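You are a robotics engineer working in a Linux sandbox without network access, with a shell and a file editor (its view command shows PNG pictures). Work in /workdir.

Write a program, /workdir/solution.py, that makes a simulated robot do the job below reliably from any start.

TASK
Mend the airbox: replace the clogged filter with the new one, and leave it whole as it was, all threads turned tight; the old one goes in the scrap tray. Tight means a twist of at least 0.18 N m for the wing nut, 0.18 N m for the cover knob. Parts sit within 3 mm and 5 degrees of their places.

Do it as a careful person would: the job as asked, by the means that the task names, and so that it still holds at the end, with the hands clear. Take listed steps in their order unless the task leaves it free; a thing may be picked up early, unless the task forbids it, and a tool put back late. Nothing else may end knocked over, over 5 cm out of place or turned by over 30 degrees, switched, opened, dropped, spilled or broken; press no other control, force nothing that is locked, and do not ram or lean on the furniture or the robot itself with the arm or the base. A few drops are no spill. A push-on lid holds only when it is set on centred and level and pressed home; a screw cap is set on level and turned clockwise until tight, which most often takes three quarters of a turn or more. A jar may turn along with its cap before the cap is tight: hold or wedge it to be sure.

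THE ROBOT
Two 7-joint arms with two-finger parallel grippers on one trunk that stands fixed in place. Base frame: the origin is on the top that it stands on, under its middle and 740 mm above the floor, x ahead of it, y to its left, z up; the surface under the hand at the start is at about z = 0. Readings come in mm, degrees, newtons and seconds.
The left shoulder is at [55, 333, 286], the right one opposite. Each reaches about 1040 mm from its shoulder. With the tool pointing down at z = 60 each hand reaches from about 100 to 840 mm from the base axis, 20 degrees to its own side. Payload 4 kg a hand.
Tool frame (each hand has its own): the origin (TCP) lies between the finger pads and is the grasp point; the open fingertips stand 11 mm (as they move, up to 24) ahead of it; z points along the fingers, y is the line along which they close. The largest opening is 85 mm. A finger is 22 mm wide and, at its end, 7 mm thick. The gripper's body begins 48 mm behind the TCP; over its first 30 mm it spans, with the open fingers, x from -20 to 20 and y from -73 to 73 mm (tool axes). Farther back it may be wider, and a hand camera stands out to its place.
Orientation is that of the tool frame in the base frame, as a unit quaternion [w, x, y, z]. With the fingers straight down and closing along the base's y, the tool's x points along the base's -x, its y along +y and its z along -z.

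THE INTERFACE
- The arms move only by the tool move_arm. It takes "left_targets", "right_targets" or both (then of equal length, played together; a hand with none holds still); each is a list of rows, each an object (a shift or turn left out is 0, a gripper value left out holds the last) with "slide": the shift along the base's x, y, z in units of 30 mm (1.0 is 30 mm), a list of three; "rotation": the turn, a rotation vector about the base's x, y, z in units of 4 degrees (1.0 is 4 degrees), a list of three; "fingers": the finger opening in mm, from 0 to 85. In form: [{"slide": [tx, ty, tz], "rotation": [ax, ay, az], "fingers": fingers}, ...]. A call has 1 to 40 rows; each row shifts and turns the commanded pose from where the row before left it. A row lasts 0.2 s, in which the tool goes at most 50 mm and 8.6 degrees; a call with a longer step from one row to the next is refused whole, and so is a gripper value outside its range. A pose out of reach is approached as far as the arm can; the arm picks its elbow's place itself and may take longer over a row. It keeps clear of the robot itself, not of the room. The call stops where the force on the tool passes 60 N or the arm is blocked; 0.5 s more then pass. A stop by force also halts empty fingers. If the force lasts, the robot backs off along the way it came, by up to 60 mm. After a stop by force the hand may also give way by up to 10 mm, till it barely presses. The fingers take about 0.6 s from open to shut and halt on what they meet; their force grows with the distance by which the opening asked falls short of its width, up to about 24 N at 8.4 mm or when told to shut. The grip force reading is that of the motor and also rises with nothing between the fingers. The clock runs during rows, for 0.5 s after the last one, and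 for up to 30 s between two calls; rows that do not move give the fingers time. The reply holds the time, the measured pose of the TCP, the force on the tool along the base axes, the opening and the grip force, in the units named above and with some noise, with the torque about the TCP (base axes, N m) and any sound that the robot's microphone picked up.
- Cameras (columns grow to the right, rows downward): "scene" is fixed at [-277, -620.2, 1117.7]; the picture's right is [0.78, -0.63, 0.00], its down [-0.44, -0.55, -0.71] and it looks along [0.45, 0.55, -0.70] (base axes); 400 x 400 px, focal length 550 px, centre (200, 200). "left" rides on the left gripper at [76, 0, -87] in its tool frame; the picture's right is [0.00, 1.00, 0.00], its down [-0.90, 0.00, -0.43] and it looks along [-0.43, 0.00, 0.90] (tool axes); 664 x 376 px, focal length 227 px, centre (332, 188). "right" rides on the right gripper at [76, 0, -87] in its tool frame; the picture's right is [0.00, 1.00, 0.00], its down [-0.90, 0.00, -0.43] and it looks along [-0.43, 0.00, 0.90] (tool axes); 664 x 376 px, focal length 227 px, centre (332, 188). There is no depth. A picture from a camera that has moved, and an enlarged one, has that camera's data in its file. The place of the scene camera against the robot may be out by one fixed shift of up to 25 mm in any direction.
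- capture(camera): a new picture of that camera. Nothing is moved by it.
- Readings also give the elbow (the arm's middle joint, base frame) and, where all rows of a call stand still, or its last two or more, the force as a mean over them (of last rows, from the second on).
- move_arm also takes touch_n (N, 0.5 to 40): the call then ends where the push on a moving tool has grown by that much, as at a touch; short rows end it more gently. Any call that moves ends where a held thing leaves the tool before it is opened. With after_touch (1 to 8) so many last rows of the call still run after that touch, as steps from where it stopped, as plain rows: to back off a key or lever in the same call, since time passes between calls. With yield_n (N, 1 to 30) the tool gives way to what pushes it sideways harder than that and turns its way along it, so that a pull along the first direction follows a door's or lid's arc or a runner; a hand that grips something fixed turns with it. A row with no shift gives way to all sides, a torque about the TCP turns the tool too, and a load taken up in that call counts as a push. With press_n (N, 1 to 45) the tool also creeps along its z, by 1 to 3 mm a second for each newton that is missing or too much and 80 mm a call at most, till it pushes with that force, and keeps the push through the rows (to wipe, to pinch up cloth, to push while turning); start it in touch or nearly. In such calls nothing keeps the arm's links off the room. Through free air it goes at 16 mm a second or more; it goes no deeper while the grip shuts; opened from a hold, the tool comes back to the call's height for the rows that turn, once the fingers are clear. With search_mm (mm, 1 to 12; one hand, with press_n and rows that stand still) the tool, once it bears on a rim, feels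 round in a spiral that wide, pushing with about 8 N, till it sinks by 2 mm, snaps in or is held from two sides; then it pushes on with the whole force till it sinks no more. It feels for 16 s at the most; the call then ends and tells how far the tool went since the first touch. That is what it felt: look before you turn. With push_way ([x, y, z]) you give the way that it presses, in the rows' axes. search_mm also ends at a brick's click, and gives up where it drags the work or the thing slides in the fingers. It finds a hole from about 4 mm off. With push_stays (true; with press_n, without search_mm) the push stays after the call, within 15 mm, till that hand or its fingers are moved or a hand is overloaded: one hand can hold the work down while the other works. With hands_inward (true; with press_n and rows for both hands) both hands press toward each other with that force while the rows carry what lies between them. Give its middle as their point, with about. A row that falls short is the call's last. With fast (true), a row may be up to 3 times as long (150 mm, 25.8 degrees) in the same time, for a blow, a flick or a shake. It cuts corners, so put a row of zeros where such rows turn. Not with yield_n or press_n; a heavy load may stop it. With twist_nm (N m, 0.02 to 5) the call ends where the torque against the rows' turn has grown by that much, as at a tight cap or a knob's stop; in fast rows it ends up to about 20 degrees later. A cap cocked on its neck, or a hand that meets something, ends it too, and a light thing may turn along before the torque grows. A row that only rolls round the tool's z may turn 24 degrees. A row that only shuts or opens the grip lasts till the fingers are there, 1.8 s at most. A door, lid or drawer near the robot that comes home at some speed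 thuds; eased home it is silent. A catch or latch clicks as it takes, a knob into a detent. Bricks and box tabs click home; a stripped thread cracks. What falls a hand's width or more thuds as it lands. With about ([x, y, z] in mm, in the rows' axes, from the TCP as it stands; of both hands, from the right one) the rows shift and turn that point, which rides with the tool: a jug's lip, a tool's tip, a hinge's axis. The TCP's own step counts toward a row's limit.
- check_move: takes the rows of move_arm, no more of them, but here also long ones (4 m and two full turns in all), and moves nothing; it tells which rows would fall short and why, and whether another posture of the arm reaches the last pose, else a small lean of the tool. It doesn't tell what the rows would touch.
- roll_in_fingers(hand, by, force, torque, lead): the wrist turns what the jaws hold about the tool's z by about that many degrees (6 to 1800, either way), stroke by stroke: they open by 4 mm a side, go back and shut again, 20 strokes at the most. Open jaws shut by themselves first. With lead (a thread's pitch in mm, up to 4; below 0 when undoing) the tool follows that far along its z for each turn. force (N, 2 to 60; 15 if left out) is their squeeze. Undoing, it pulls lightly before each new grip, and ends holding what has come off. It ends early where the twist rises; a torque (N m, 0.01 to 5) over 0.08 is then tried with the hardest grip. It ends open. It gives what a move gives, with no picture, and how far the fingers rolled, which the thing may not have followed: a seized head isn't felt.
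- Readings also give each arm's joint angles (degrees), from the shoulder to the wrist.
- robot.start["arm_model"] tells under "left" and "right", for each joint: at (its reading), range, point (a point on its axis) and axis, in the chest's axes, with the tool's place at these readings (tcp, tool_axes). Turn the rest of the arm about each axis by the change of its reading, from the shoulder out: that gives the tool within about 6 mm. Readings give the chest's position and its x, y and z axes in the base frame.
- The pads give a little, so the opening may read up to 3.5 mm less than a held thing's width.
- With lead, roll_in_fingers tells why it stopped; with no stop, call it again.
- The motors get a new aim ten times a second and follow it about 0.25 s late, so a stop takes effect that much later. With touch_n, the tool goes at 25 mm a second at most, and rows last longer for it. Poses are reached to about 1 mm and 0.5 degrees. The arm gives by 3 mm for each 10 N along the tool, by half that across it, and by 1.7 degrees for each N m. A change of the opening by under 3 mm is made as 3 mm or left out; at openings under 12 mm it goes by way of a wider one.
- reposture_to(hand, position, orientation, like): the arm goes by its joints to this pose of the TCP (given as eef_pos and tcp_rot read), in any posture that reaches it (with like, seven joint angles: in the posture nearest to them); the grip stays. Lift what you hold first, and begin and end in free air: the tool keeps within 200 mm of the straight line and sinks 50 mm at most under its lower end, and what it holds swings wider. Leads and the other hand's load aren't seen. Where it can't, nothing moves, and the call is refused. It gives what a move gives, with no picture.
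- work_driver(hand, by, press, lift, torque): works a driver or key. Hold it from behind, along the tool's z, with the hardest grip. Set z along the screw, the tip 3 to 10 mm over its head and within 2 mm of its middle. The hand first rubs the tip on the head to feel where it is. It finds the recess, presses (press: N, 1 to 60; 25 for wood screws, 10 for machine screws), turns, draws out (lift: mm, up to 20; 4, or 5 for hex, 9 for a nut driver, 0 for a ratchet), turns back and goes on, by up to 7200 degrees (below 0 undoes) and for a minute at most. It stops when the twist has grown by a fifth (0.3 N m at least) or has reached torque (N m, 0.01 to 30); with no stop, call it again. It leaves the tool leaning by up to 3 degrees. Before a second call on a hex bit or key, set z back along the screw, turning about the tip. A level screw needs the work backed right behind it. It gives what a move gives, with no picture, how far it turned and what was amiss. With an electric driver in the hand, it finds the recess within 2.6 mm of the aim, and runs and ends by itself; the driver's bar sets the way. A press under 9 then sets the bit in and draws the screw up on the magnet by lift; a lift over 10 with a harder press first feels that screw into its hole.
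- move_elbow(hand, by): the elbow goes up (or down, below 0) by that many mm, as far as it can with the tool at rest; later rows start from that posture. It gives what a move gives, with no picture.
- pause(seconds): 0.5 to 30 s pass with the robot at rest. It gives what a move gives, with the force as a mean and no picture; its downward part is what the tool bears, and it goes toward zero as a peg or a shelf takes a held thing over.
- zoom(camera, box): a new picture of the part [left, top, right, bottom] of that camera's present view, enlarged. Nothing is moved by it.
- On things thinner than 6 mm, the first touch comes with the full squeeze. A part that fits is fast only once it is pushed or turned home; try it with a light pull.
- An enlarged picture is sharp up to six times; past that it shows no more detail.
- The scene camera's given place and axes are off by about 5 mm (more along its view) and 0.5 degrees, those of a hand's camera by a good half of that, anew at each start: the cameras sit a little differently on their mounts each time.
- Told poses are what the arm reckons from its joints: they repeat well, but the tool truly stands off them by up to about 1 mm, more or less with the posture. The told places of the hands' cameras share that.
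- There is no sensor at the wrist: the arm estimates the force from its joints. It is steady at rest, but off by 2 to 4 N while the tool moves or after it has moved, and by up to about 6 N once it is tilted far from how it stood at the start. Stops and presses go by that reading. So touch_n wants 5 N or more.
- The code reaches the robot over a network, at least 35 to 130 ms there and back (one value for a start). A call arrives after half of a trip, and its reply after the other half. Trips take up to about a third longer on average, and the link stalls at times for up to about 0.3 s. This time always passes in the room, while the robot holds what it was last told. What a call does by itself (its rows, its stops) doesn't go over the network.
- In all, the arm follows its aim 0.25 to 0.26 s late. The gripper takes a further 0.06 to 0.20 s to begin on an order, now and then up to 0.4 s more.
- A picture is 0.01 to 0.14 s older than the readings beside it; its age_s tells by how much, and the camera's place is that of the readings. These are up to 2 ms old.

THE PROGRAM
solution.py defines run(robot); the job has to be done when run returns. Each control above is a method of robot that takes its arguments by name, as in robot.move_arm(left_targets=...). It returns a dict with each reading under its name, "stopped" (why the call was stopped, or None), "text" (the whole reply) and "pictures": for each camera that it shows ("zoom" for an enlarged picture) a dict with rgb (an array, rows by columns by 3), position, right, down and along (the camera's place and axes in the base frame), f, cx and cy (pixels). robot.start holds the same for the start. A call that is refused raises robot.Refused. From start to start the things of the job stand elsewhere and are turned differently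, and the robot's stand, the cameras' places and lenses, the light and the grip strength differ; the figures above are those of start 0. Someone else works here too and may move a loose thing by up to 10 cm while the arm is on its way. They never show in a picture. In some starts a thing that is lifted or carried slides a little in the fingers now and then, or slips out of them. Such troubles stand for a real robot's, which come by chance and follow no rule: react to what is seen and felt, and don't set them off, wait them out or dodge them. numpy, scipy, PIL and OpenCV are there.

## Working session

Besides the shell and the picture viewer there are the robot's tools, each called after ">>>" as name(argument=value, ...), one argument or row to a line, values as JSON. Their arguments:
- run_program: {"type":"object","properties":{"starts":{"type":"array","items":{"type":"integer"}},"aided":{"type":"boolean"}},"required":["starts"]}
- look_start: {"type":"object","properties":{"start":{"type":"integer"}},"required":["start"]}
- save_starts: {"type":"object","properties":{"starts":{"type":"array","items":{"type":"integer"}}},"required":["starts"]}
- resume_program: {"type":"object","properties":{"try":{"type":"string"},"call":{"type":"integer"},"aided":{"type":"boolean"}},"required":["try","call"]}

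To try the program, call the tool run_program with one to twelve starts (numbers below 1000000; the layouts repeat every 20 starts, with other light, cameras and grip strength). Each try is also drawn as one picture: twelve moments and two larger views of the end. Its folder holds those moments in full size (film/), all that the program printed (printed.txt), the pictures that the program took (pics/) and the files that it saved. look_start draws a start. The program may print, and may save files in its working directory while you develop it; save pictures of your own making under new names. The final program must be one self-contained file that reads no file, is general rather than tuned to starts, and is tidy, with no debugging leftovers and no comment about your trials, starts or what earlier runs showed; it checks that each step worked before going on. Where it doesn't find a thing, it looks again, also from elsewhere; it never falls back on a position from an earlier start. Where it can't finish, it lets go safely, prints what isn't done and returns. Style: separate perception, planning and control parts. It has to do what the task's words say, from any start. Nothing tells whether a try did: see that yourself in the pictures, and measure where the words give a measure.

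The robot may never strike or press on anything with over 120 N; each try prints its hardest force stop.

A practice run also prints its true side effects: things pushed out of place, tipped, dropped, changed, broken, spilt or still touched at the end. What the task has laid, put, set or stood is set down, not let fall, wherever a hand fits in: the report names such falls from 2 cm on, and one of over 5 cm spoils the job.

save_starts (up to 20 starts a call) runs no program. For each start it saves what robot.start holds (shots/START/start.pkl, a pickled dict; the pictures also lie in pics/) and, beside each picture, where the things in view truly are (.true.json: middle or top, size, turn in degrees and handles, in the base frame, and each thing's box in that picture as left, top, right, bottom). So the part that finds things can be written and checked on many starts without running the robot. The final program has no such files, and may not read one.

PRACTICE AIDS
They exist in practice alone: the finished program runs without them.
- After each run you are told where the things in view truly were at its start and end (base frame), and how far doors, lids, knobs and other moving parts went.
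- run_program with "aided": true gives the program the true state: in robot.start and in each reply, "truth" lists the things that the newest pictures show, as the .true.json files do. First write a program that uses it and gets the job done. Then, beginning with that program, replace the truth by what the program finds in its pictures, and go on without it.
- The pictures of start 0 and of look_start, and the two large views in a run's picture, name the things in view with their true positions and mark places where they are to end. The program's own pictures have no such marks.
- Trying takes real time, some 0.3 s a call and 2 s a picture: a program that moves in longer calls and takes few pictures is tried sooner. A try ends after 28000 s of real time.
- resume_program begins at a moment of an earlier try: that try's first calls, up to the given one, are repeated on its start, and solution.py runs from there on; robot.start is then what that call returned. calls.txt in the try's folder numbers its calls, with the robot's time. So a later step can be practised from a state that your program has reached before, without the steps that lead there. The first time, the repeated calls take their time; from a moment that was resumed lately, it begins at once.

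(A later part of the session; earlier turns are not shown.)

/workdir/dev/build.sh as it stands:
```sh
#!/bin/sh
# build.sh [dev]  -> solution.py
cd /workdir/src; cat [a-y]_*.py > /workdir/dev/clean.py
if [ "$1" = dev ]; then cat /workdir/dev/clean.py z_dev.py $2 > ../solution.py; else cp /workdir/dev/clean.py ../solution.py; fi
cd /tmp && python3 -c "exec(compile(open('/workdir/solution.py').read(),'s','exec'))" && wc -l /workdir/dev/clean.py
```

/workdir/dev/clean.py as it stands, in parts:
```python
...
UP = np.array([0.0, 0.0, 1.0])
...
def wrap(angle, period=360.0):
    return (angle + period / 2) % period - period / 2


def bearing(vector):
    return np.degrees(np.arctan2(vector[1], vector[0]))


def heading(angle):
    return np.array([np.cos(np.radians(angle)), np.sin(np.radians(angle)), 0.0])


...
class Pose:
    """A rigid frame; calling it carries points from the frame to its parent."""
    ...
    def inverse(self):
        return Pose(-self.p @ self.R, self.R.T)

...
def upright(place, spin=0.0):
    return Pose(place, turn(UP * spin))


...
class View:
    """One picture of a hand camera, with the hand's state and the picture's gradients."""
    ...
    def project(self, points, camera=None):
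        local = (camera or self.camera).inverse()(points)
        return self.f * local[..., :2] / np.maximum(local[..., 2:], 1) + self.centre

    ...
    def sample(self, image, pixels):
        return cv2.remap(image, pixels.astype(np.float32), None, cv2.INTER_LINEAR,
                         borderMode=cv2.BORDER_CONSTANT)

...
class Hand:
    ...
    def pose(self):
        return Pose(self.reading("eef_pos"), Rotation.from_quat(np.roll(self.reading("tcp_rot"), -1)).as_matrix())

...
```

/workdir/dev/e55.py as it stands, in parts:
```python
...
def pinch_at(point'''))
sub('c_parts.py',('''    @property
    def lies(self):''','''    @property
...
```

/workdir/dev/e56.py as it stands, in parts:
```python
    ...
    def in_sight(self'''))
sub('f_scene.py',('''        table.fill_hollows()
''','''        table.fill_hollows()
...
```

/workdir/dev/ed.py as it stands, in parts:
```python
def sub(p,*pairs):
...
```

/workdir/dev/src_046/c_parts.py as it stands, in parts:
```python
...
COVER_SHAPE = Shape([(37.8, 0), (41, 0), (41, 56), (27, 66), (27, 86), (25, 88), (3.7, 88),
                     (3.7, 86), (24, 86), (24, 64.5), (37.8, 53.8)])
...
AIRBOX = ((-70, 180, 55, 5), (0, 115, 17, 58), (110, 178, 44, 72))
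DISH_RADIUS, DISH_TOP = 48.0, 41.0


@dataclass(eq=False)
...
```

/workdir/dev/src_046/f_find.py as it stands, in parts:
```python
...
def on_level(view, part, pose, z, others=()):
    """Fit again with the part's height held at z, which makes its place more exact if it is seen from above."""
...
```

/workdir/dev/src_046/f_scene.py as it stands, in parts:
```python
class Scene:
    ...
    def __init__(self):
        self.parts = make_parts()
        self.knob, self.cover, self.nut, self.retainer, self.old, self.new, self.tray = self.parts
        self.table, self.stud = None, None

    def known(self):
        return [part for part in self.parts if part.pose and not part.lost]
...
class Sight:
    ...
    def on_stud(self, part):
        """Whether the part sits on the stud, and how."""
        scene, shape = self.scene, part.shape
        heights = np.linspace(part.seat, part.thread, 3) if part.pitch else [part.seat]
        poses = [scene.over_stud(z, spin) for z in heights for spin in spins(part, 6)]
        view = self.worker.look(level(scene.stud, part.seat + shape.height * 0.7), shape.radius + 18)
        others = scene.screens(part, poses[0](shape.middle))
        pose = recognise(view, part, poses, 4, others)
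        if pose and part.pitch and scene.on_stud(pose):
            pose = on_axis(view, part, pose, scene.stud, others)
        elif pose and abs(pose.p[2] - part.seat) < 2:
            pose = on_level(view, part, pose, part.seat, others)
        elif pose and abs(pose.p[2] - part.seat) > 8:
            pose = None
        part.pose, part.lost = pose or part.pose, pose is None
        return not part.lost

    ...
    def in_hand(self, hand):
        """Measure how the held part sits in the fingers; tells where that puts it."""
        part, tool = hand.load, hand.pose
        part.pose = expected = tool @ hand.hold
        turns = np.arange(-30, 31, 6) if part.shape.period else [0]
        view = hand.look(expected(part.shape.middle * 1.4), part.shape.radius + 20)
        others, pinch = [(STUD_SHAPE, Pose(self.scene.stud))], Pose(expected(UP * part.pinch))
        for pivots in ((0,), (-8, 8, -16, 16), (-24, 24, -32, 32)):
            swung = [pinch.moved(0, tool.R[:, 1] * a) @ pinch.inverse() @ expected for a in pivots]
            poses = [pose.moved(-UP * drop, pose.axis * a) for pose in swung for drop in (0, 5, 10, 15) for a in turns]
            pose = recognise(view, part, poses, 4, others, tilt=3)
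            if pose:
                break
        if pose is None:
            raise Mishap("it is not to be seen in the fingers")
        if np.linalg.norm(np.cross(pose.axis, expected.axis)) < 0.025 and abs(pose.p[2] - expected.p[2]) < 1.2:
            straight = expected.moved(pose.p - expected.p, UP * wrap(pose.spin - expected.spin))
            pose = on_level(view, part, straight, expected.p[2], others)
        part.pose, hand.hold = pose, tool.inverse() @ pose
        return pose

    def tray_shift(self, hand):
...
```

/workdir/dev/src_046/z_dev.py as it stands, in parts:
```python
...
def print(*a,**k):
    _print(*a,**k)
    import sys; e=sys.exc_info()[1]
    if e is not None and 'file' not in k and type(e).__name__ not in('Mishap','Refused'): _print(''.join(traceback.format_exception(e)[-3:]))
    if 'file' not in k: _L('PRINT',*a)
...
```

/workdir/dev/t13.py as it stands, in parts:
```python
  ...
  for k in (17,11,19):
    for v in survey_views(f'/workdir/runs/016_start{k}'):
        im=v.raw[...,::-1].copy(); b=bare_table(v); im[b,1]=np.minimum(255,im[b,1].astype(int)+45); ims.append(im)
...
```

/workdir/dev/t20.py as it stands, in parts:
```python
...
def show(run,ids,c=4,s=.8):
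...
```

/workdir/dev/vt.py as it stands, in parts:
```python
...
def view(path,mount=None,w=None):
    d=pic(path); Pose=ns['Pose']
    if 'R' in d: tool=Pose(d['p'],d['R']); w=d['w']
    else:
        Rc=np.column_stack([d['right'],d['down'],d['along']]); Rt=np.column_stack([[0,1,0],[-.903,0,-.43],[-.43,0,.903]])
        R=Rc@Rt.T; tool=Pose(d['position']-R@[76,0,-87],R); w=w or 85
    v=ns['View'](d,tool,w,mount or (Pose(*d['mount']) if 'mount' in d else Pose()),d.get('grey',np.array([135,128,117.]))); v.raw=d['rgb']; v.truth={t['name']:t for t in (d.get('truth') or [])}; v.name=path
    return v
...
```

View /tmp/unwrap.png

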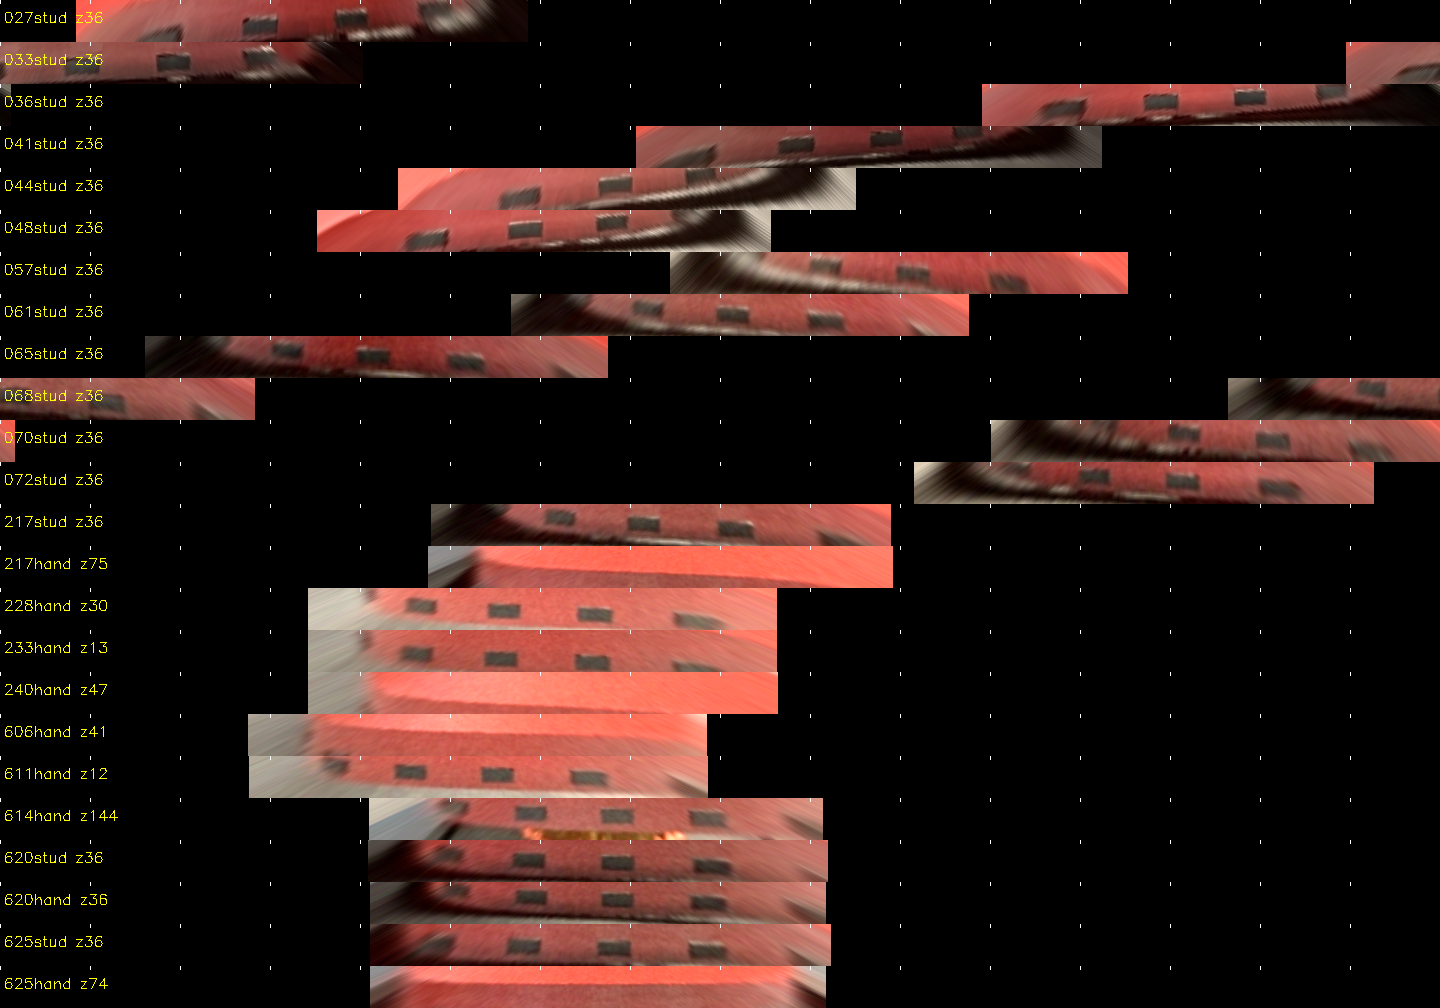

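```bash
cd /workdir; sed -n 1,132p src/a_head.py; grep -n "^def \|^class " src/f_find.py; grep -n "def on_axis" -A22 src/f_find.py; cat src/z_dev.py
```

```text
"""Mend the airbox: swap the clogged filter for the new one and screw it all together again.

From the stud's foot up, the airbox is filter, retainer, wing nut, cover and cover knob.  The
right hand works on the stud; the left one only fetches what the right cannot reach.

The file's sections: geometry, models of the parts, perception, planning, control, the skills
that join these three, and the job.  Lengths are in mm, angles in degrees, places in the base
frame.
"""
import functools
import itertools
from dataclasses import dataclass, field, replace

import cv2
import numpy as np
from scipy import ndimage
from scipy.spatial.transform import Rotation


class Mishap(Exception):
    """A step went wrong; it may be tried again."""


# ======================================================================================
# Geometry
# ======================================================================================

UP = np.array([0.0, 0.0, 1.0])


def turn(vector):
    """Rotation matrix of a rotation vector."""
    return Rotation.from_rotvec(np.asarray(vector, float), degrees=True).as_matrix()


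def turn_vector(matrix):
    return Rotation.from_matrix(matrix).as_rotvec(degrees=True)


def yaw_of(matrix):
    """The part of a rotation that is about the vertical."""
    _, _, z, w = Rotation.from_matrix(matrix).as_quat()
    return wrap(2 * np.degrees(np.arctan2(z, w)))


def wrap(angle, period=360.0):
    return (angle + period / 2) % period - period / 2


def bearing(vector):
    return np.degrees(np.arctan2(vector[1], vector[0]))


def heading(angle):
    return np.array([np.cos(np.radians(angle)), np.sin(np.radians(angle)), 0.0])


def unit(vectors):
    return vectors / (np.linalg.norm(vectors, axis=-1, keepdims=True) + 1e-12)


def apart(a, b):
    """Distance of two places, seen from above."""
    return float(np.hypot(a[0] - b[0], a[1] - b[1]))


def level(place, z):
    return np.array([place[0], place[1], z], float)


class Pose:
    """A rigid frame; calling it carries points from the frame to its parent."""

    def __init__(self, p=(0, 0, 0), R=None):
        self.p = np.array(p, float)
        self.R = np.eye(3) if R is None else R

    def __call__(self, points):
        return np.asarray(points, float) @ self.R.T + self.p

    def __matmul__(self, other):
        return Pose(self(other.p), self.R @ other.R)

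    def inverse(self):
        return Pose(-self.p @ self.R, self.R.T)

    def moved(self, shift, rotation=(0, 0, 0)):
        return Pose(self.p + shift, turn(rotation) @ self.R)

    def angle_to(self, other):
        return np.linalg.norm(turn_vector(other.R @ self.R.T))

    @property
    def axis(self):
        return self.R[:, 2]

    @property
    def tilt(self):
        return np.degrees(np.arccos(np.clip(self.R[2, 2], -1, 1)))

    @property
    def spin(self):
        return yaw_of(self.R)


def upright(place, spin=0.0):
    return Pose(place, turn(UP * spin))


def cheapest(options):
    """Of tuples that begin with a number, the one with the least."""
    return min(options, key=lambda option: option[0])


def likeliest(options):
    return max(options, key=lambda option: option[0])


def disc(radius):
    return cv2.getStructuringElement(cv2.MORPH_ELLIPSE, (2 * int(radius) + 1,) * 2)


DOWN = np.diag([-1.0, 1.0, -1.0])


def tool_pose(place, yaw, lean=0.0):
    """The fingers point down, turned by yaw and leaning about the line they close along."""
    return Pose(place, turn(UP * yaw) @ turn([0, lean, 0]) @ DOWN)


def tool_yaw(tool):
    return yaw_of(tool.R @ DOWN)
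6:def spins(part, step):
12:def colour_share(view, colour, points):
19:def best_fit(view, part, poses, radius, others=(), tilt=0.01, floor=None):
37:def recognise(view, part, poses, radius, others=(), tilt=0.01):
43:def fit_roughly(view, part, pose, radius, others=()):
48:def fit_resting(view, part, place, radius, others=()):
64:def fit_snagged(view, part, stud, others=()):
72:def on_level(view, part, pose, z, others=()):
82:def on_axis(view, part, pose, stud, others=()):
92:def calibrate(views, cover, knob):
124:def bare_table(view, seeds=None):
136:def bulges(view, mask, radius):
142:def likely_places(view, part, z, mask):
159:class TableMap:
269:def find_tray(views, table, tray):
82:def on_axis(view, part, pose, stud, others=()):
83-    """Fit again with the part held on the stud's axis, which makes its height more exact."""
84-    eye, middle = view.camera.p, pose(part.shape.middle)
85-    ray = middle - eye
86-    z = pose.p[2] + ray[2] * ((stud - middle)[:2] @ ray[:2]) / (ray[:2] @ ray[:2])
87-    give = [0.03, 0.03, 3, 0.01, 0.01, 4]
88-    return refine([view], part.shape, upright(level(stud, z), pose.spin), give, others,
89-                  COARSE_TO_FINE[1:])[0]
90-
91-
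92-def calibrate(views, cover, knob):
93-    """From several views of the shut airbox: the camera's mount, the cover's and knob's poses."""
94-    rows, offsets, turns = [], [], []
95-    for view in views:
96-        above = [(knob.shape, cover.pose.moved(UP * cover.shape.height))]
97-        _, pose = fit_roughly(view, cover, cover.pose, 30, above)
98-        if pose is None:
99-            return None
100-        rows.append(np.hstack([np.eye(3)[:, :2], -view.told.R]))
101-        offsets.append(pose.p - UP * cover.seat)
102-        tops = [upright(pose.p + UP * cover.shape.height, spin) for spin in spins(knob, 4)]
103-        turns.append(np.exp(2j * np.pi * sweep(view, knob.shape, tops, 2)[0][1].spin / knob.shape.period))
104-    guess = np.linalg.lstsq(np.vstack(rows), np.concatenate(offsets), rcond=None)[0]


# ---- development harness
import pickle, time, traceback, os
_log=open('log.txt','w',buffering=1); _n=[0]; _S={'truth':{}}
np.set_printoptions(precision=2,suppress=True,linewidth=250)
def _who():
    return '>'.join(f.name for f in traceback.extract_stack()[:-2] if f.name not in ('<module>','run','_run_code','_run_module_as_main','persist','follow','_w','send','_send'))
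def _L(*a): print(*a,file=_log)
_send0=Hand.send
def _send(self,rows,**o):
    s=_send0(self,rows,**o); r=self.readings; _S['calls']=_S.get('calls',0)+1
    extra=[l for l in r['text'].split('\n') if not l.startswith(('left','right','chest','time_s'))]
    _L('#%d t%.0f'%(_S['calls'],r['time_s']),self.side[0],_who(),len(rows),self.pose.p,'yaw %.0f'%tool_yaw(self.pose),'w',self.width,'F',self.reading('contact_force'),'Mz',self.twist,'J',self.reading('joint angles').round(),'E',self.reading('elbow').round(),' | '.join(extra)[:170])
    return s
Hand.send=_send
class _Rob:
    def __init__(s,r): s.r=r; s.start=r.start; s.Refused=r.Refused
    def __getattr__(s,k):
        f=getattr(s.r,k)
        def g(**kw):
            rep=f(**kw)
            if k in('zoom','capture'):
                _S['calls']=_S.get('calls',0)+1; _S['pic']=rep['pictures']['zoom' if k=='zoom' else kw['camera']]; _S['truth']={t['name']:t for t in rep.get('truth',[])}
            if k=='reposture_to':
                _S['calls']=_S.get('calls',0)+1; h=kw['hand']; _L('#%d t%.0f'%(_S['calls'],rep['time_s']),h[0],_who(),rep[h+'_eef_pos'],'J',rep[h+'_joint angles'],'like',np.round(kw['like']),' | '.join(l for l in rep['text'].split('\n') if not l.startswith(('left','right','chest','time_s'))))
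            return rep
        return g
_look0=Hand.look
def _w(self,*a):
    v=_look0(self,*a); _n[0]+=1; v.id=_n[0]; v.raw=_S['pic']['rgb']; v.truth=_S['truth']
    d={k:x for k,x in _S['pic'].items() if k!='rgb'}; d.update(p=v.tool.p,R=v.tool.R,w=v.opening,grey=v.grey,mount=(self.mount.p,self.mount.R),truth=list(_S['truth'].values()),who=_who(),side=self.side)
    pickle.dump(d,open('v%03d.pkl'%v.id,'wb')); cv2.imwrite('v%03d.png'%v.id,np.ascontiguousarray(v.raw[...,::-1])); return v
Hand.look=_w
_TN={'cover':'airbox cover','retainer':'filter retainer'}
_ref0=refine
def refine(*a,**k):
    r=_ref0(*a,**k); _S.setdefault('met',[]).append(round(float(r[1]),2)); return r
def _wrapfit(f):
    def _w(view,part,*a,**k):
        _S['met']=[]; t0=time.time(); res=f(view,part,*a,**k); t=view.truth.get(_TN.get(part.name,part.name))
        m,pose=res if isinstance(res,tuple) else (None,res)
        _L('   v%03d'%view.id,f.__name__,_who(),part.name,'met',_S['met'] if m is None else round(m,2),*(['NONE'] if pose is None else [pose(part.shape.middle) if m else pose.p,'tilt %.1f spin %.0f col %.2f'%(pose.tilt,pose.spin,colour_share(view,part.colour,pose(part.shape.bulk)))]),*(['T',t.get('centre'),t.get('foot_top_z'),t.get('yaw'),t.get('tilt')] if t else []),'%.1fs'%(time.time()-t0))
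        pickle.dump(dict(part=part.name,pose=pose and (pose.p,pose.R)),open('r%03d.pkl'%view.id,'wb')); return res
    return _w
recognise,on_level,on_axis,fit_resting,fit_snagged,fit_roughly=map(_wrapfit,(recognise,on_level,on_axis,fit_resting,fit_snagged,fit_roughly))
_cal0=calibrate
def calibrate(*a):
    r=_cal0(*a); _L('CAL',r and (r[0].p,turn_vector(r[0].R),r[1].p,r[2].p,r[2].spin)); return r
_no0=TableMap.notice
def _notice(self,view,cells,known,load=()):
    _no0(self,view,cells,known,load); s=self.strays&cells
    pickle.dump(dict(cells=cells,known=known.astype(np.int16),load=load),open('n%03d.pkl'%view.id,'wb'))
    _L('   v%03d'%view.id,'NOTICE',_who(),s.sum(),self.places[s].mean(0) if s.any() else '')
TableMap.notice=_notice
_print=print
def print(*a,**k):
    _print(*a,**k)
    import sys; e=sys.exc_info()[1]
    if e is not None and 'file' not in k and type(e).__name__ not in('Mishap','Refused'): _print(''.join(traceback.format_exception(e)[-3:]))
    if 'file' not in k: _L('PRINT',*a)
def run(robot):
    job=Job(_Rob(robot))
    try: job.run()
    finally:
        if job.scene.table: np.save('heights.npy',job.scene.table.heights)
```

```bash
cd /workdir/dev; cat > e59.py <<'EOF'
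from ed import sub
sub('c_parts.py',
('''DISH_RADIUS, DISH_TOP = 48.0, 41.0
''','''DISH_RADIUS, DISH_TOP = 48.0, 41.0
VENT_STEP, VENT_HEIGHTS = 22.5, range(14, 26, 2)     # of the ring of vents round the cover's skirt
'''))
sub('f_find.py',
('''def calibrate(views, cover, knob):
''','''def vent_angle(view, pose):
    """An angle in the frame of the cover, at this pose, at which it has a vent; None if the vents do not show."""
    angles = bearing(pose.inverse()(view.camera.p)) + VENT_STEP * np.linspace(-2, 2, 120)
    skirt = np.array([[COVER_SHAPE.radius * heading(angle) + UP * z for angle in angles] for z in VENT_HEIGHTS])
    red, green, _ = (view.sample(view.rgb, view.project(pose(skirt))) + 4).T
    paleness, weights = np.log(green / red).mean(1), np.hanning(len(angles))
    paleness -= np.average(paleness, weights=weights)
    wave = np.average(paleness * np.exp(2j * np.pi * angles / VENT_STEP), weights=weights)
    is_clear = abs(wave) > max(0.03, 0.4 * np.average(paleness ** 2, weights=weights) ** 0.5)
    return VENT_STEP * np.angle(wave) / (2 * np.pi) if is_clear else None


def calibrate(views, cover, knob):
'''))
sub('f_scene.py',
('''        self.table, self.stud = None, None
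''','''        self.table, self.stud = None, None
        self.vent = None        # an angle at which the cover had a vent when it was first seen
'''),
('''            pose = on_level(view, part, pose, part.seat, others)
''','''            pose = self.by_vents(view, part, on_level(view, part, pose, part.seat, others))
'''),
('''        part.pose, hand.hold = pose, tool.inverse() @ pose
        return pose
''','''        part.pose = self.by_vents(view, part, pose)
        hand.hold = tool.inverse() @ part.pose
        return part.pose

    def by_vents(self, view, part, pose):
        """The pose with its turn put right by the vents, if the part is the cover."""
        scene = self.scene
        angle = vent_angle(view, pose) if part is scene.cover else None
        if angle is None:
            return pose
        if scene.vent is None:
            scene.vent = angle
        return pose @ upright(np.zeros(3), wrap(angle - scene.vent, VENT_STEP))
'''))
EOF
python3 e59.py && ./build.sh && awk 'length>120' clean.py; grep -n "radius" ../src/b_shape.py | head -5; sed -n 1,25p t13.py
cat > t39.py <<'EOF'
import glob,pickle,os,sys,numpy as np,cv2
exec(open('/workdir/dev/clean.py').read())
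for run in sorted(glob.glob('/workdir/runs/'+sys.argv[1])):
    out=[]
    for rf in sorted(glob.glob(run+'/r[0-9]*.pkl')):
        r=pickle.load(open(rf,'rb'))
        if r['part']!='cover' or not r['pose']: continue
        vf=rf.replace('/r0','/v0').replace('/r1','/v1').replace('/r2','/v2') if False else os.path.join(run,'v'+os.path.basename(rf)[1:])
        d=pickle.load(open(vf,'rb'))
        who=d['who'].split('>')
        if not any(w in('on_stud','in_hand') for w in who): continue
        d['rgb']=cv2.imread(vf[:-3]+'png')[...,::-1]
        v=View(d,Pose(d['p'],d['R']),d['w'],Pose(*d['mount']),d['grey']); pose=Pose(*r['pose'])
        a=vent_angle(v,pose); t=[x for x in d['truth'] if x['name']=='airbox cover']
        tag='S' if 'on_stud' in who else 'H'
        out.append(tag+('None' if a is None else '%.1f'%a)+('(%.1f)'%wrap(a+pose.spin-t[0]['yaw'],22.5) if t and a is not None else ''))
    if out: print(os.path.basename(run),' '.join(out))
EOF
python3 t39.py '0[34]*'
```

```text
2234 /workdir/dev/clean.py
57:    """A turned body, given by its anticlockwise (radius, height) section, plus prisms."""
64:        for radius, z in self.section.corners[self.section.corners[:, 0] > 0]:
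65:            angle = np.linspace(0, 2 * np.pi, max(24, int(6.3 * radius / self.spacing)), False)
67:            edges.append(np.column_stack([radius * c, radius * s, z + o, -s, c, o]))
70:        self.radius = np.hypot(*self.points[:, :2].T).max()
from vt import *
exec(open('clean.py').read(),ns); globals().update(ns)
def survey_views(run):
    out=[]
    for f in sorted(glob.glob(run+'/v0[0-9]*.pkl')):
        d=pickle.load(open(f,'rb'))
        if d['who'].endswith('survey') and d['f']<260: out.append(view(f[:-4]))
        if 'measure' in d['who']: break
    return out[-4:]
if __name__=='__main__':
  ims=[]
  for k in (17,11,19):
    for v in survey_views(f'/workdir/runs/016_start{k}'):
        im=v.raw[...,::-1].copy(); b=bare_table(v); im[b,1]=np.minimum(255,im[b,1].astype(int)+45); ims.append(im)
  mont(ims,4,s=.66)
030_start60 S-0.3(-0.3) H-0.1(-0.0) H-0.3(-0.1) H-0.3(-0.1) H-0.5(-0.2) H-0.4(-0.1) H-0.4(-0.2) H-0.8(-0.5) S-0.6(-0.3)
030_start61 S-0.2(-0.2) H-0.3(-0.3) H-0.6(-0.5) H-0.8(0.3) H-0.9(0.3) H-1.0(0.2) S-1.3(-0.1)
030_start62 S0.2(0.2) H0.0(-0.0) H-0.3(-0.2) H-0.3(-0.2) H-0.5(0.5) H-0.2(0.6) S-0.3(0.6)
030_start63 S-0.2(-0.2) H0.7(-0.2) H1.0(0.1) H1.0(0.5) S3.0(0.0) S4.8(-0.2) H4.9(-0.1) H5.0(-0.0) H4.9(-0.1) S4.8(-0.2)
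030_start64 S-0.1(-0.1) H-0.1(-0.1) H-0.4(-0.4) H-0.4(-0.4) H-0.5(-0.4) S-0.4(-0.3)
030_start65 S0.3(0.3) H0.5(0.5) H0.6(0.5) H0.6(0.5) H0.7(0.6) S0.5(0.4)
030_start67 S0.2(0.2) H0.2(0.5) H0.1(0.4) H-0.2(-0.0) H-0.0(0.1) S-0.1(0.1)
030_start68 S-0.2(-0.2) H-0.3(-0.3) H-0.3(-0.3) H-0.6(-0.6) HNone HNone H-9.6(-0.2) H-10.1(-0.7) H-9.9(-0.5) S-9.9(-0.6)
030_start69 S-0.2(-0.2) H-0.2(0.1) H-0.4(-0.1) H-5.3(-0.0) H-6.1(0.2) S-6.1(0.2)
030_start70 S-0.1(-0.1) H-0.0(-0.0) H-0.4(0.4) H-0.4(0.5) H-0.6(0.3) H-0.4(0.5) S-6.5(0.5) H-6.3(0.7) H-6.1(0.9) H-6.2(-0.2) S-6.2(-0.2)
030_start77 S-0.0(-0.0) H0.1(0.1)
030_start79 S-0.0(-0.0) H-0.1(-0.1) H0.2(0.0) H0.1(0.1) H1.2(0.2) H1.2(0.2) H1.0(-0.1) H1.1(-0.0) S1.2(0.1)
031_start72 S-0.3(-0.3) H-0.3(-0.3) H-0.2(-0.2) H-0.2(0.2) H-0.2(0.1) S-0.2(0.2)
031_start73 S-0.1(-0.1) H-0.1(-0.1) H0.2(0.2) H0.2(0.6) H0.0(0.5) S0.2(-0.4)
031_start74 S0.1(0.1) H0.0(0.1) H-0.0(-0.0) H0.2(0.2) H0.3(0.3) S0.2(0.2)
031_start75 S0.1(0.1) H-0.0(-0.0) H0.3(0.2) H0.3(0.2) H0.3(0.2) S-0.1(-0.2)
031_start76 S-0.1(-0.1) H0.1(0.1)
031_start77 S-0.1(-0.1) H-0.0(-0.0)
031_start78 S0.4(0.4) S-0.3(0.7) H-5.0(-0.1) H-5.0(0.4) H-5.2(0.2) S-5.2(0.2)
031_start86 S-0.0(-0.0) H-0.0(-0.0) H-0.1(-0.1) H0.1(0.2) H0.1(0.1) S0.1(0.1)
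031_start97 S-0.2(-0.2) H-0.3(-0.2) H-0.3(-0.2) H-3.7(0.4) H-3.8(-0.6) S-4.1(0.1)
032_start60 S-0.3(-0.3) H-0.6(-0.5) H-0.3(-0.5) H-0.2(0.0) H-0.5(-0.1) S-0.4(-0.1)
032_start61 S-0.0(-0.0) S-0.5(-0.5) H-0.5(-0.5) H-0.6(-0.6) H-0.5(-0.5) H-0.4(-0.4) S-0.4(-0.4)
032_start62 S0.1(0.1) H0.0(-0.0) H-0.0(-0.1) H0.1(-0.0) H-0.1(-0.3) S0.1(-0.2)
032_start65 S0.2(0.2) H0.4(0.4) H1.0(0.9) H0.9(0.7) H0.6(0.6) H0.7(0.5) H4.2(1.5) H3.4(-0.7) H4.1(0.1) S3.8(0.8)
032_start71 S0.2(0.2) H0.5(0.6) H0.2(0.3) H0.1(0.7) S0.1(1.1) H0.4(1.4) H0.5(1.5) H0.2(1.2) S-0.2(0.8)
032_start76 S-0.2(-0.2) H-0.3(-0.3) H-0.1(-0.1) H0.2(0.2) H0.2(0.2) S0.1(0.1)
032_start77 S-0.1(-0.1) H0.0(0.0) H0.1(0.1) H-0.1(0.0) H-0.2(-0.1) S-0.1(0.0)
032_start79 S-0.2(-0.2) H-0.1(0.1) H-0.1(-0.0) H-0.0(0.1) H-0.2(-0.1) H-0.0(-0.1) H-0.3(-0.2) S-0.3(-0.1)
032_start86 S-0.0(-0.0) H-0.1(-0.1) H-0.1(0.1) H-0.3(-0.1) H-0.2(-0.1) S-0.0(0.1)
032_start97 S-0.2(-0.2)
033_start200 S0.2(0.2) H0.3(0.3)
033_start202 S0.1(0.1) H0.0(0.0)
033_start203 S0.1(0.1) H0.5(0.5)
033_start204 S-0.5(-0.5) H-0.5(-0.5)
033_start206 S0.2(0.2) H0.1(0.2)
033_start207 S-0.0(-0.0) H-0.2(-0.2)
033_start209 S0.3(0.3) H-0.1(-0.1)
033_start211 S0.1(0.1) H0.4(0.2)
033_start213 S-0.3(-0.3)
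033_start215 S-0.5(-0.5) H0.4(-0.6)
033_start217 S-0.5(-0.5) H-0.3(-0.3)
033_start61 S-0.3(-0.3) H-0.3(-0.2)
037_start173 H4.8(-7.5) H-9.4(-9.0) H-9.3(4.2) H7.0(-0.4) H6.9(0.4) H6.9(0.4) S6.7(0.2)
038_start173 H-7.9(-6.0) H-8.1(-5.2) HNone HNone HNone HNone HNone
041_start186 H0.4(0.4) H0.4(0.2)
042_start18 S-0.3(-0.3) H-0.1(-0.2) H-0.2(-0.4) H-0.3(-0.3) H0.0(-0.1) H0.0(-0.1) H-0.1(-0.3) H-0.0(-0.2) H0.1(-0.1) H0.0(-0.1) H0.0(-0.2) H0.3(0.1)
042_start19 S-0.4(-0.4) H-0.3(-0.3) H-0.1(-0.1) H0.0(0.0)
042_start2 S-0.0(-0.0) H0.1(0.1)
042_start26 S0.0(0.0) H0.3(0.3)
042_start5 S0.1(0.1) H-0.1(-0.1)
042_start57 S-0.3(-0.3) H-0.2(-0.2)
043_start18 S-0.1(-0.1) H-0.2(-0.1) H0.0(0.1) H-0.1(-0.1) H-0.4(-0.3) H-0.3(-0.2)
043_start19 S-0.3(-0.3) S-0.1(-0.1) S-10.2(0.3)
043_start5 S0.0(0.0) H-0.0(0.3)
044_start18 S-0.1(-0.1) H-0.1(-0.1) H-1.0(-0.0) H-1.0(-0.0)
044_start19 S-0.4(-0.4) H0.0(-0.1)
044_start48 S-0.3(-0.3) H-0.1(0.1)
044_start5 S-0.2(-0.2) H-0.0(0.2)
044_start57 S-0.1(-0.1) H-0.3(-0.1)
044_start76 S-0.0(-0.0) H-0.1(0.0)
```

```bash
cd /workdir/dev; ./build.sh dev; cat lg.sh
```

```text
2234 /workdir/dev/clean.py
#!/bin/sh
# lg.sh run from to
sed -n "$2,$3p" /workdir/runs/$1/log.txt | grep -v "scan.* met 0\.[0-2]\|on_level\|scan.* met 0.0\|NOTICE.* 0 $" | sed 's/ E \[[^]]*\]//; s/pick_up>//; s/take>make_handy>/mh>/; s/ Mz [^ ]* / /; s/col 0.* T/T/; s/col 1.00//; s/recover>//; s/>shift//; s/ \+/ /g; s/the force on the tool//; s/locate>inspect/li/; s/carry_aside/ca/' | if [ -z "$4" ]; then sed 's/ J \[[^]]*\]//; s/ F \[[^]]*\]//'; else cat; fi | cut -c1-${5:-150}
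```

>>> run_program(
  starts=[231,232,233,236],
  aided=true,
)

```text
start 231: the program ran to its end; ended at 1272 s after 754 calls; force stops 0; side effects: none; picture: runs/048_start231/film.png
truly, at the start (base frame, mm): new filter middle [234.0, 430.0, 25.0], turned 173.0 degrees; airbox cover middle [250.0, 150.0, 80.0], turned -90.0 degrees; cover knob middle [250.0, 150.0, 136.0], turned -90.0 degrees; scrap tray top [370.0, -230.0, 4.0], turned -90.0 degrees; ball bearing middle [290.0, -90.0, 7.0], turned -85.0 degrees; leaflet middle [511.0, 365.0, 133.0], turned -93.0 degrees; scrap tray middle [370.0, -230.0, 15.0], turned -90.0 degrees
truly, at the end (base frame, mm): new filter middle [251.0, 150.0, 61.0], turned 151.0 degrees; filter retainer middle [250.0, 150.0, 92.0], turned -89.0 degrees; airbox cover middle [250.0, 151.0, 80.0], turned -89.0 degrees; wing nut middle [250.0, 150.0, 107.0], turned 138.0 degrees; cover knob middle [250.0, 150.0, 136.0], turned -54.0 degrees; clogged filter middle [370.0, -228.0, 29.0], turned -165.0 degrees; scrap tray top [370.0, -230.0, 4.0], turned -90.0 degrees; scrap tray middle [370.0, -230.0, 15.0], turned -90.0 degrees; leaflet middle [511.0, 365.0, 133.0], turned -93.0 degrees
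take off the wing nut: it slipped out of the fingers
put on the retainer: it slipped out of the fingers
The wing nut holds 0.73 N m.
The cover knob holds 0.73 N m.
The airbox is mended.

start 232: the program ran to its end; ended at 1381 s after 821 calls; force stops 0; side effects: none; picture: runs/048_start232/film.png
truly, at the start (base frame, mm): new filter middle [367.0, 311.0, 25.0], turned 56.0 degrees; airbox cover middle [250.0, 150.0, 80.0], turned -90.0 degrees; cover knob middle [250.0, 150.0, 136.0], turned -90.0 degrees; scrap tray top [370.0, -230.0, 4.0], turned -90.0 degrees; ball bearing middle [290.0, -90.0, 7.0], turned -85.0 degrees; leaflet middle [602.0, 160.0, 133.0], turned -97.0 degrees; scrap tray middle [370.0, -230.0, 15.0], turned -90.0 degrees
truly, at the end (base frame, mm): new filter middle [250.0, 150.0, 61.0], turned 138.0 degrees; filter retainer middle [250.0, 149.0, 92.0], turned 66.0 degrees; airbox cover middle [250.0, 150.0, 80.0], turned 135.0 degrees; wing nut middle [250.0, 150.0, 107.0], turned -40.0 degrees; cover knob middle [250.0, 150.0, 136.0], turned -161.0 degrees; clogged filter middle [371.0, -227.0, 29.0], turned -165.0 degrees; scrap tray top [370.0, -230.0, 4.0], turned -90.0 degrees; scrap tray middle [370.0, -230.0, 15.0], turned -90.0 degrees
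take off the retainer: it slipped out of the fingers
put on the retainer: it slipped out of the fingers
The wing nut holds 0.54 N m.
put on the cover: it slipped out of the fingers
The cover knob holds 0.63 N m.
The airbox is mended.

start 233: the program ran to its end; ended at 1159 s after 677 calls; force stops 0; side effects: none; picture: runs/048_start233/film.png
truly, at the start (base frame, mm): new filter middle [357.0, 176.0, 25.0], turned -155.0 degrees; airbox cover middle [250.0, 150.0, 80.0], turned -90.0 degrees; cover knob middle [250.0, 150.0, 136.0], turned -90.0 degrees; scrap tray top [370.0, -230.0, 4.0], turned -90.0 degrees; ball bearing middle [290.0, -90.0, 7.0], turned -85.0 degrees; scrap tray middle [370.0, -230.0, 15.0], turned -90.0 degrees; leaflet middle [586.0, 350.0, 133.0], turned -111.0 degrees
truly, at the end (base frame, mm): new filter middle [251.0, 150.0, 61.0], turned -146.0 degrees; airbox cover middle [250.0, 150.0, 80.0], turned -90.0 degrees; cover knob middle [250.0, 150.0, 136.0], turned -128.0 degrees; clogged filter middle [369.0, -227.0, 29.0], turned -170.0 degrees; scrap tray top [370.0, -230.0, 4.0], turned -90.0 degrees; scrap tray middle [370.0, -230.0, 15.0], turned -90.0 degrees
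The wing nut holds 0.90 N m.
The cover knob holds 0.62 N m.
The airbox is mended.

start 236: the program ran to its end; ended at 1237 s after 718 calls; force stops 0; side effects: none; picture: runs/048_start236/film.png
truly, at the start (base frame, mm): new filter middle [217.0, 344.0, 25.0], turned -107.0 degrees; airbox cover middle [150.0, 0.0, 80.0], turned -90.0 degrees; cover knob middle [150.0, 0.0, 136.0], turned -90.0 degrees; scrap tray top [270.0, -380.0, 4.0], turned -90.0 degrees; leaflet middle [491.0, 55.0, 133.0], turned -73.0 degrees; ball bearing middle [190.0, -240.0, 7.0], turned -85.0 degrees; scrap tray middle [270.0, -380.0, 15.0], turned -90.0 degrees; oil bottle middle [570.0, -480.0, 102.0], turned -80.0 degrees
truly, at the end (base frame, mm): new filter middle [150.0, 0.0, 61.0], turned -33.0 degrees; airbox cover middle [150.0, -1.0, 80.0], turned -90.0 degrees; cover knob middle [150.0, 0.0, 136.0], turned -117.0 degrees; clogged filter middle [270.0, -381.0, 29.0], turned 135.0 degrees; scrap tray top [270.0, -380.0, 4.0], turned -90.0 degrees; oil bottle middle [570.0, -480.0, 102.0], turned -80.0 degrees; scrap tray middle [270.0, -380.0, 15.0], turned -90.0 degrees
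The wing nut holds 0.64 N m.
The cover knob holds 0.49 N m.
The airbox is mended.
```

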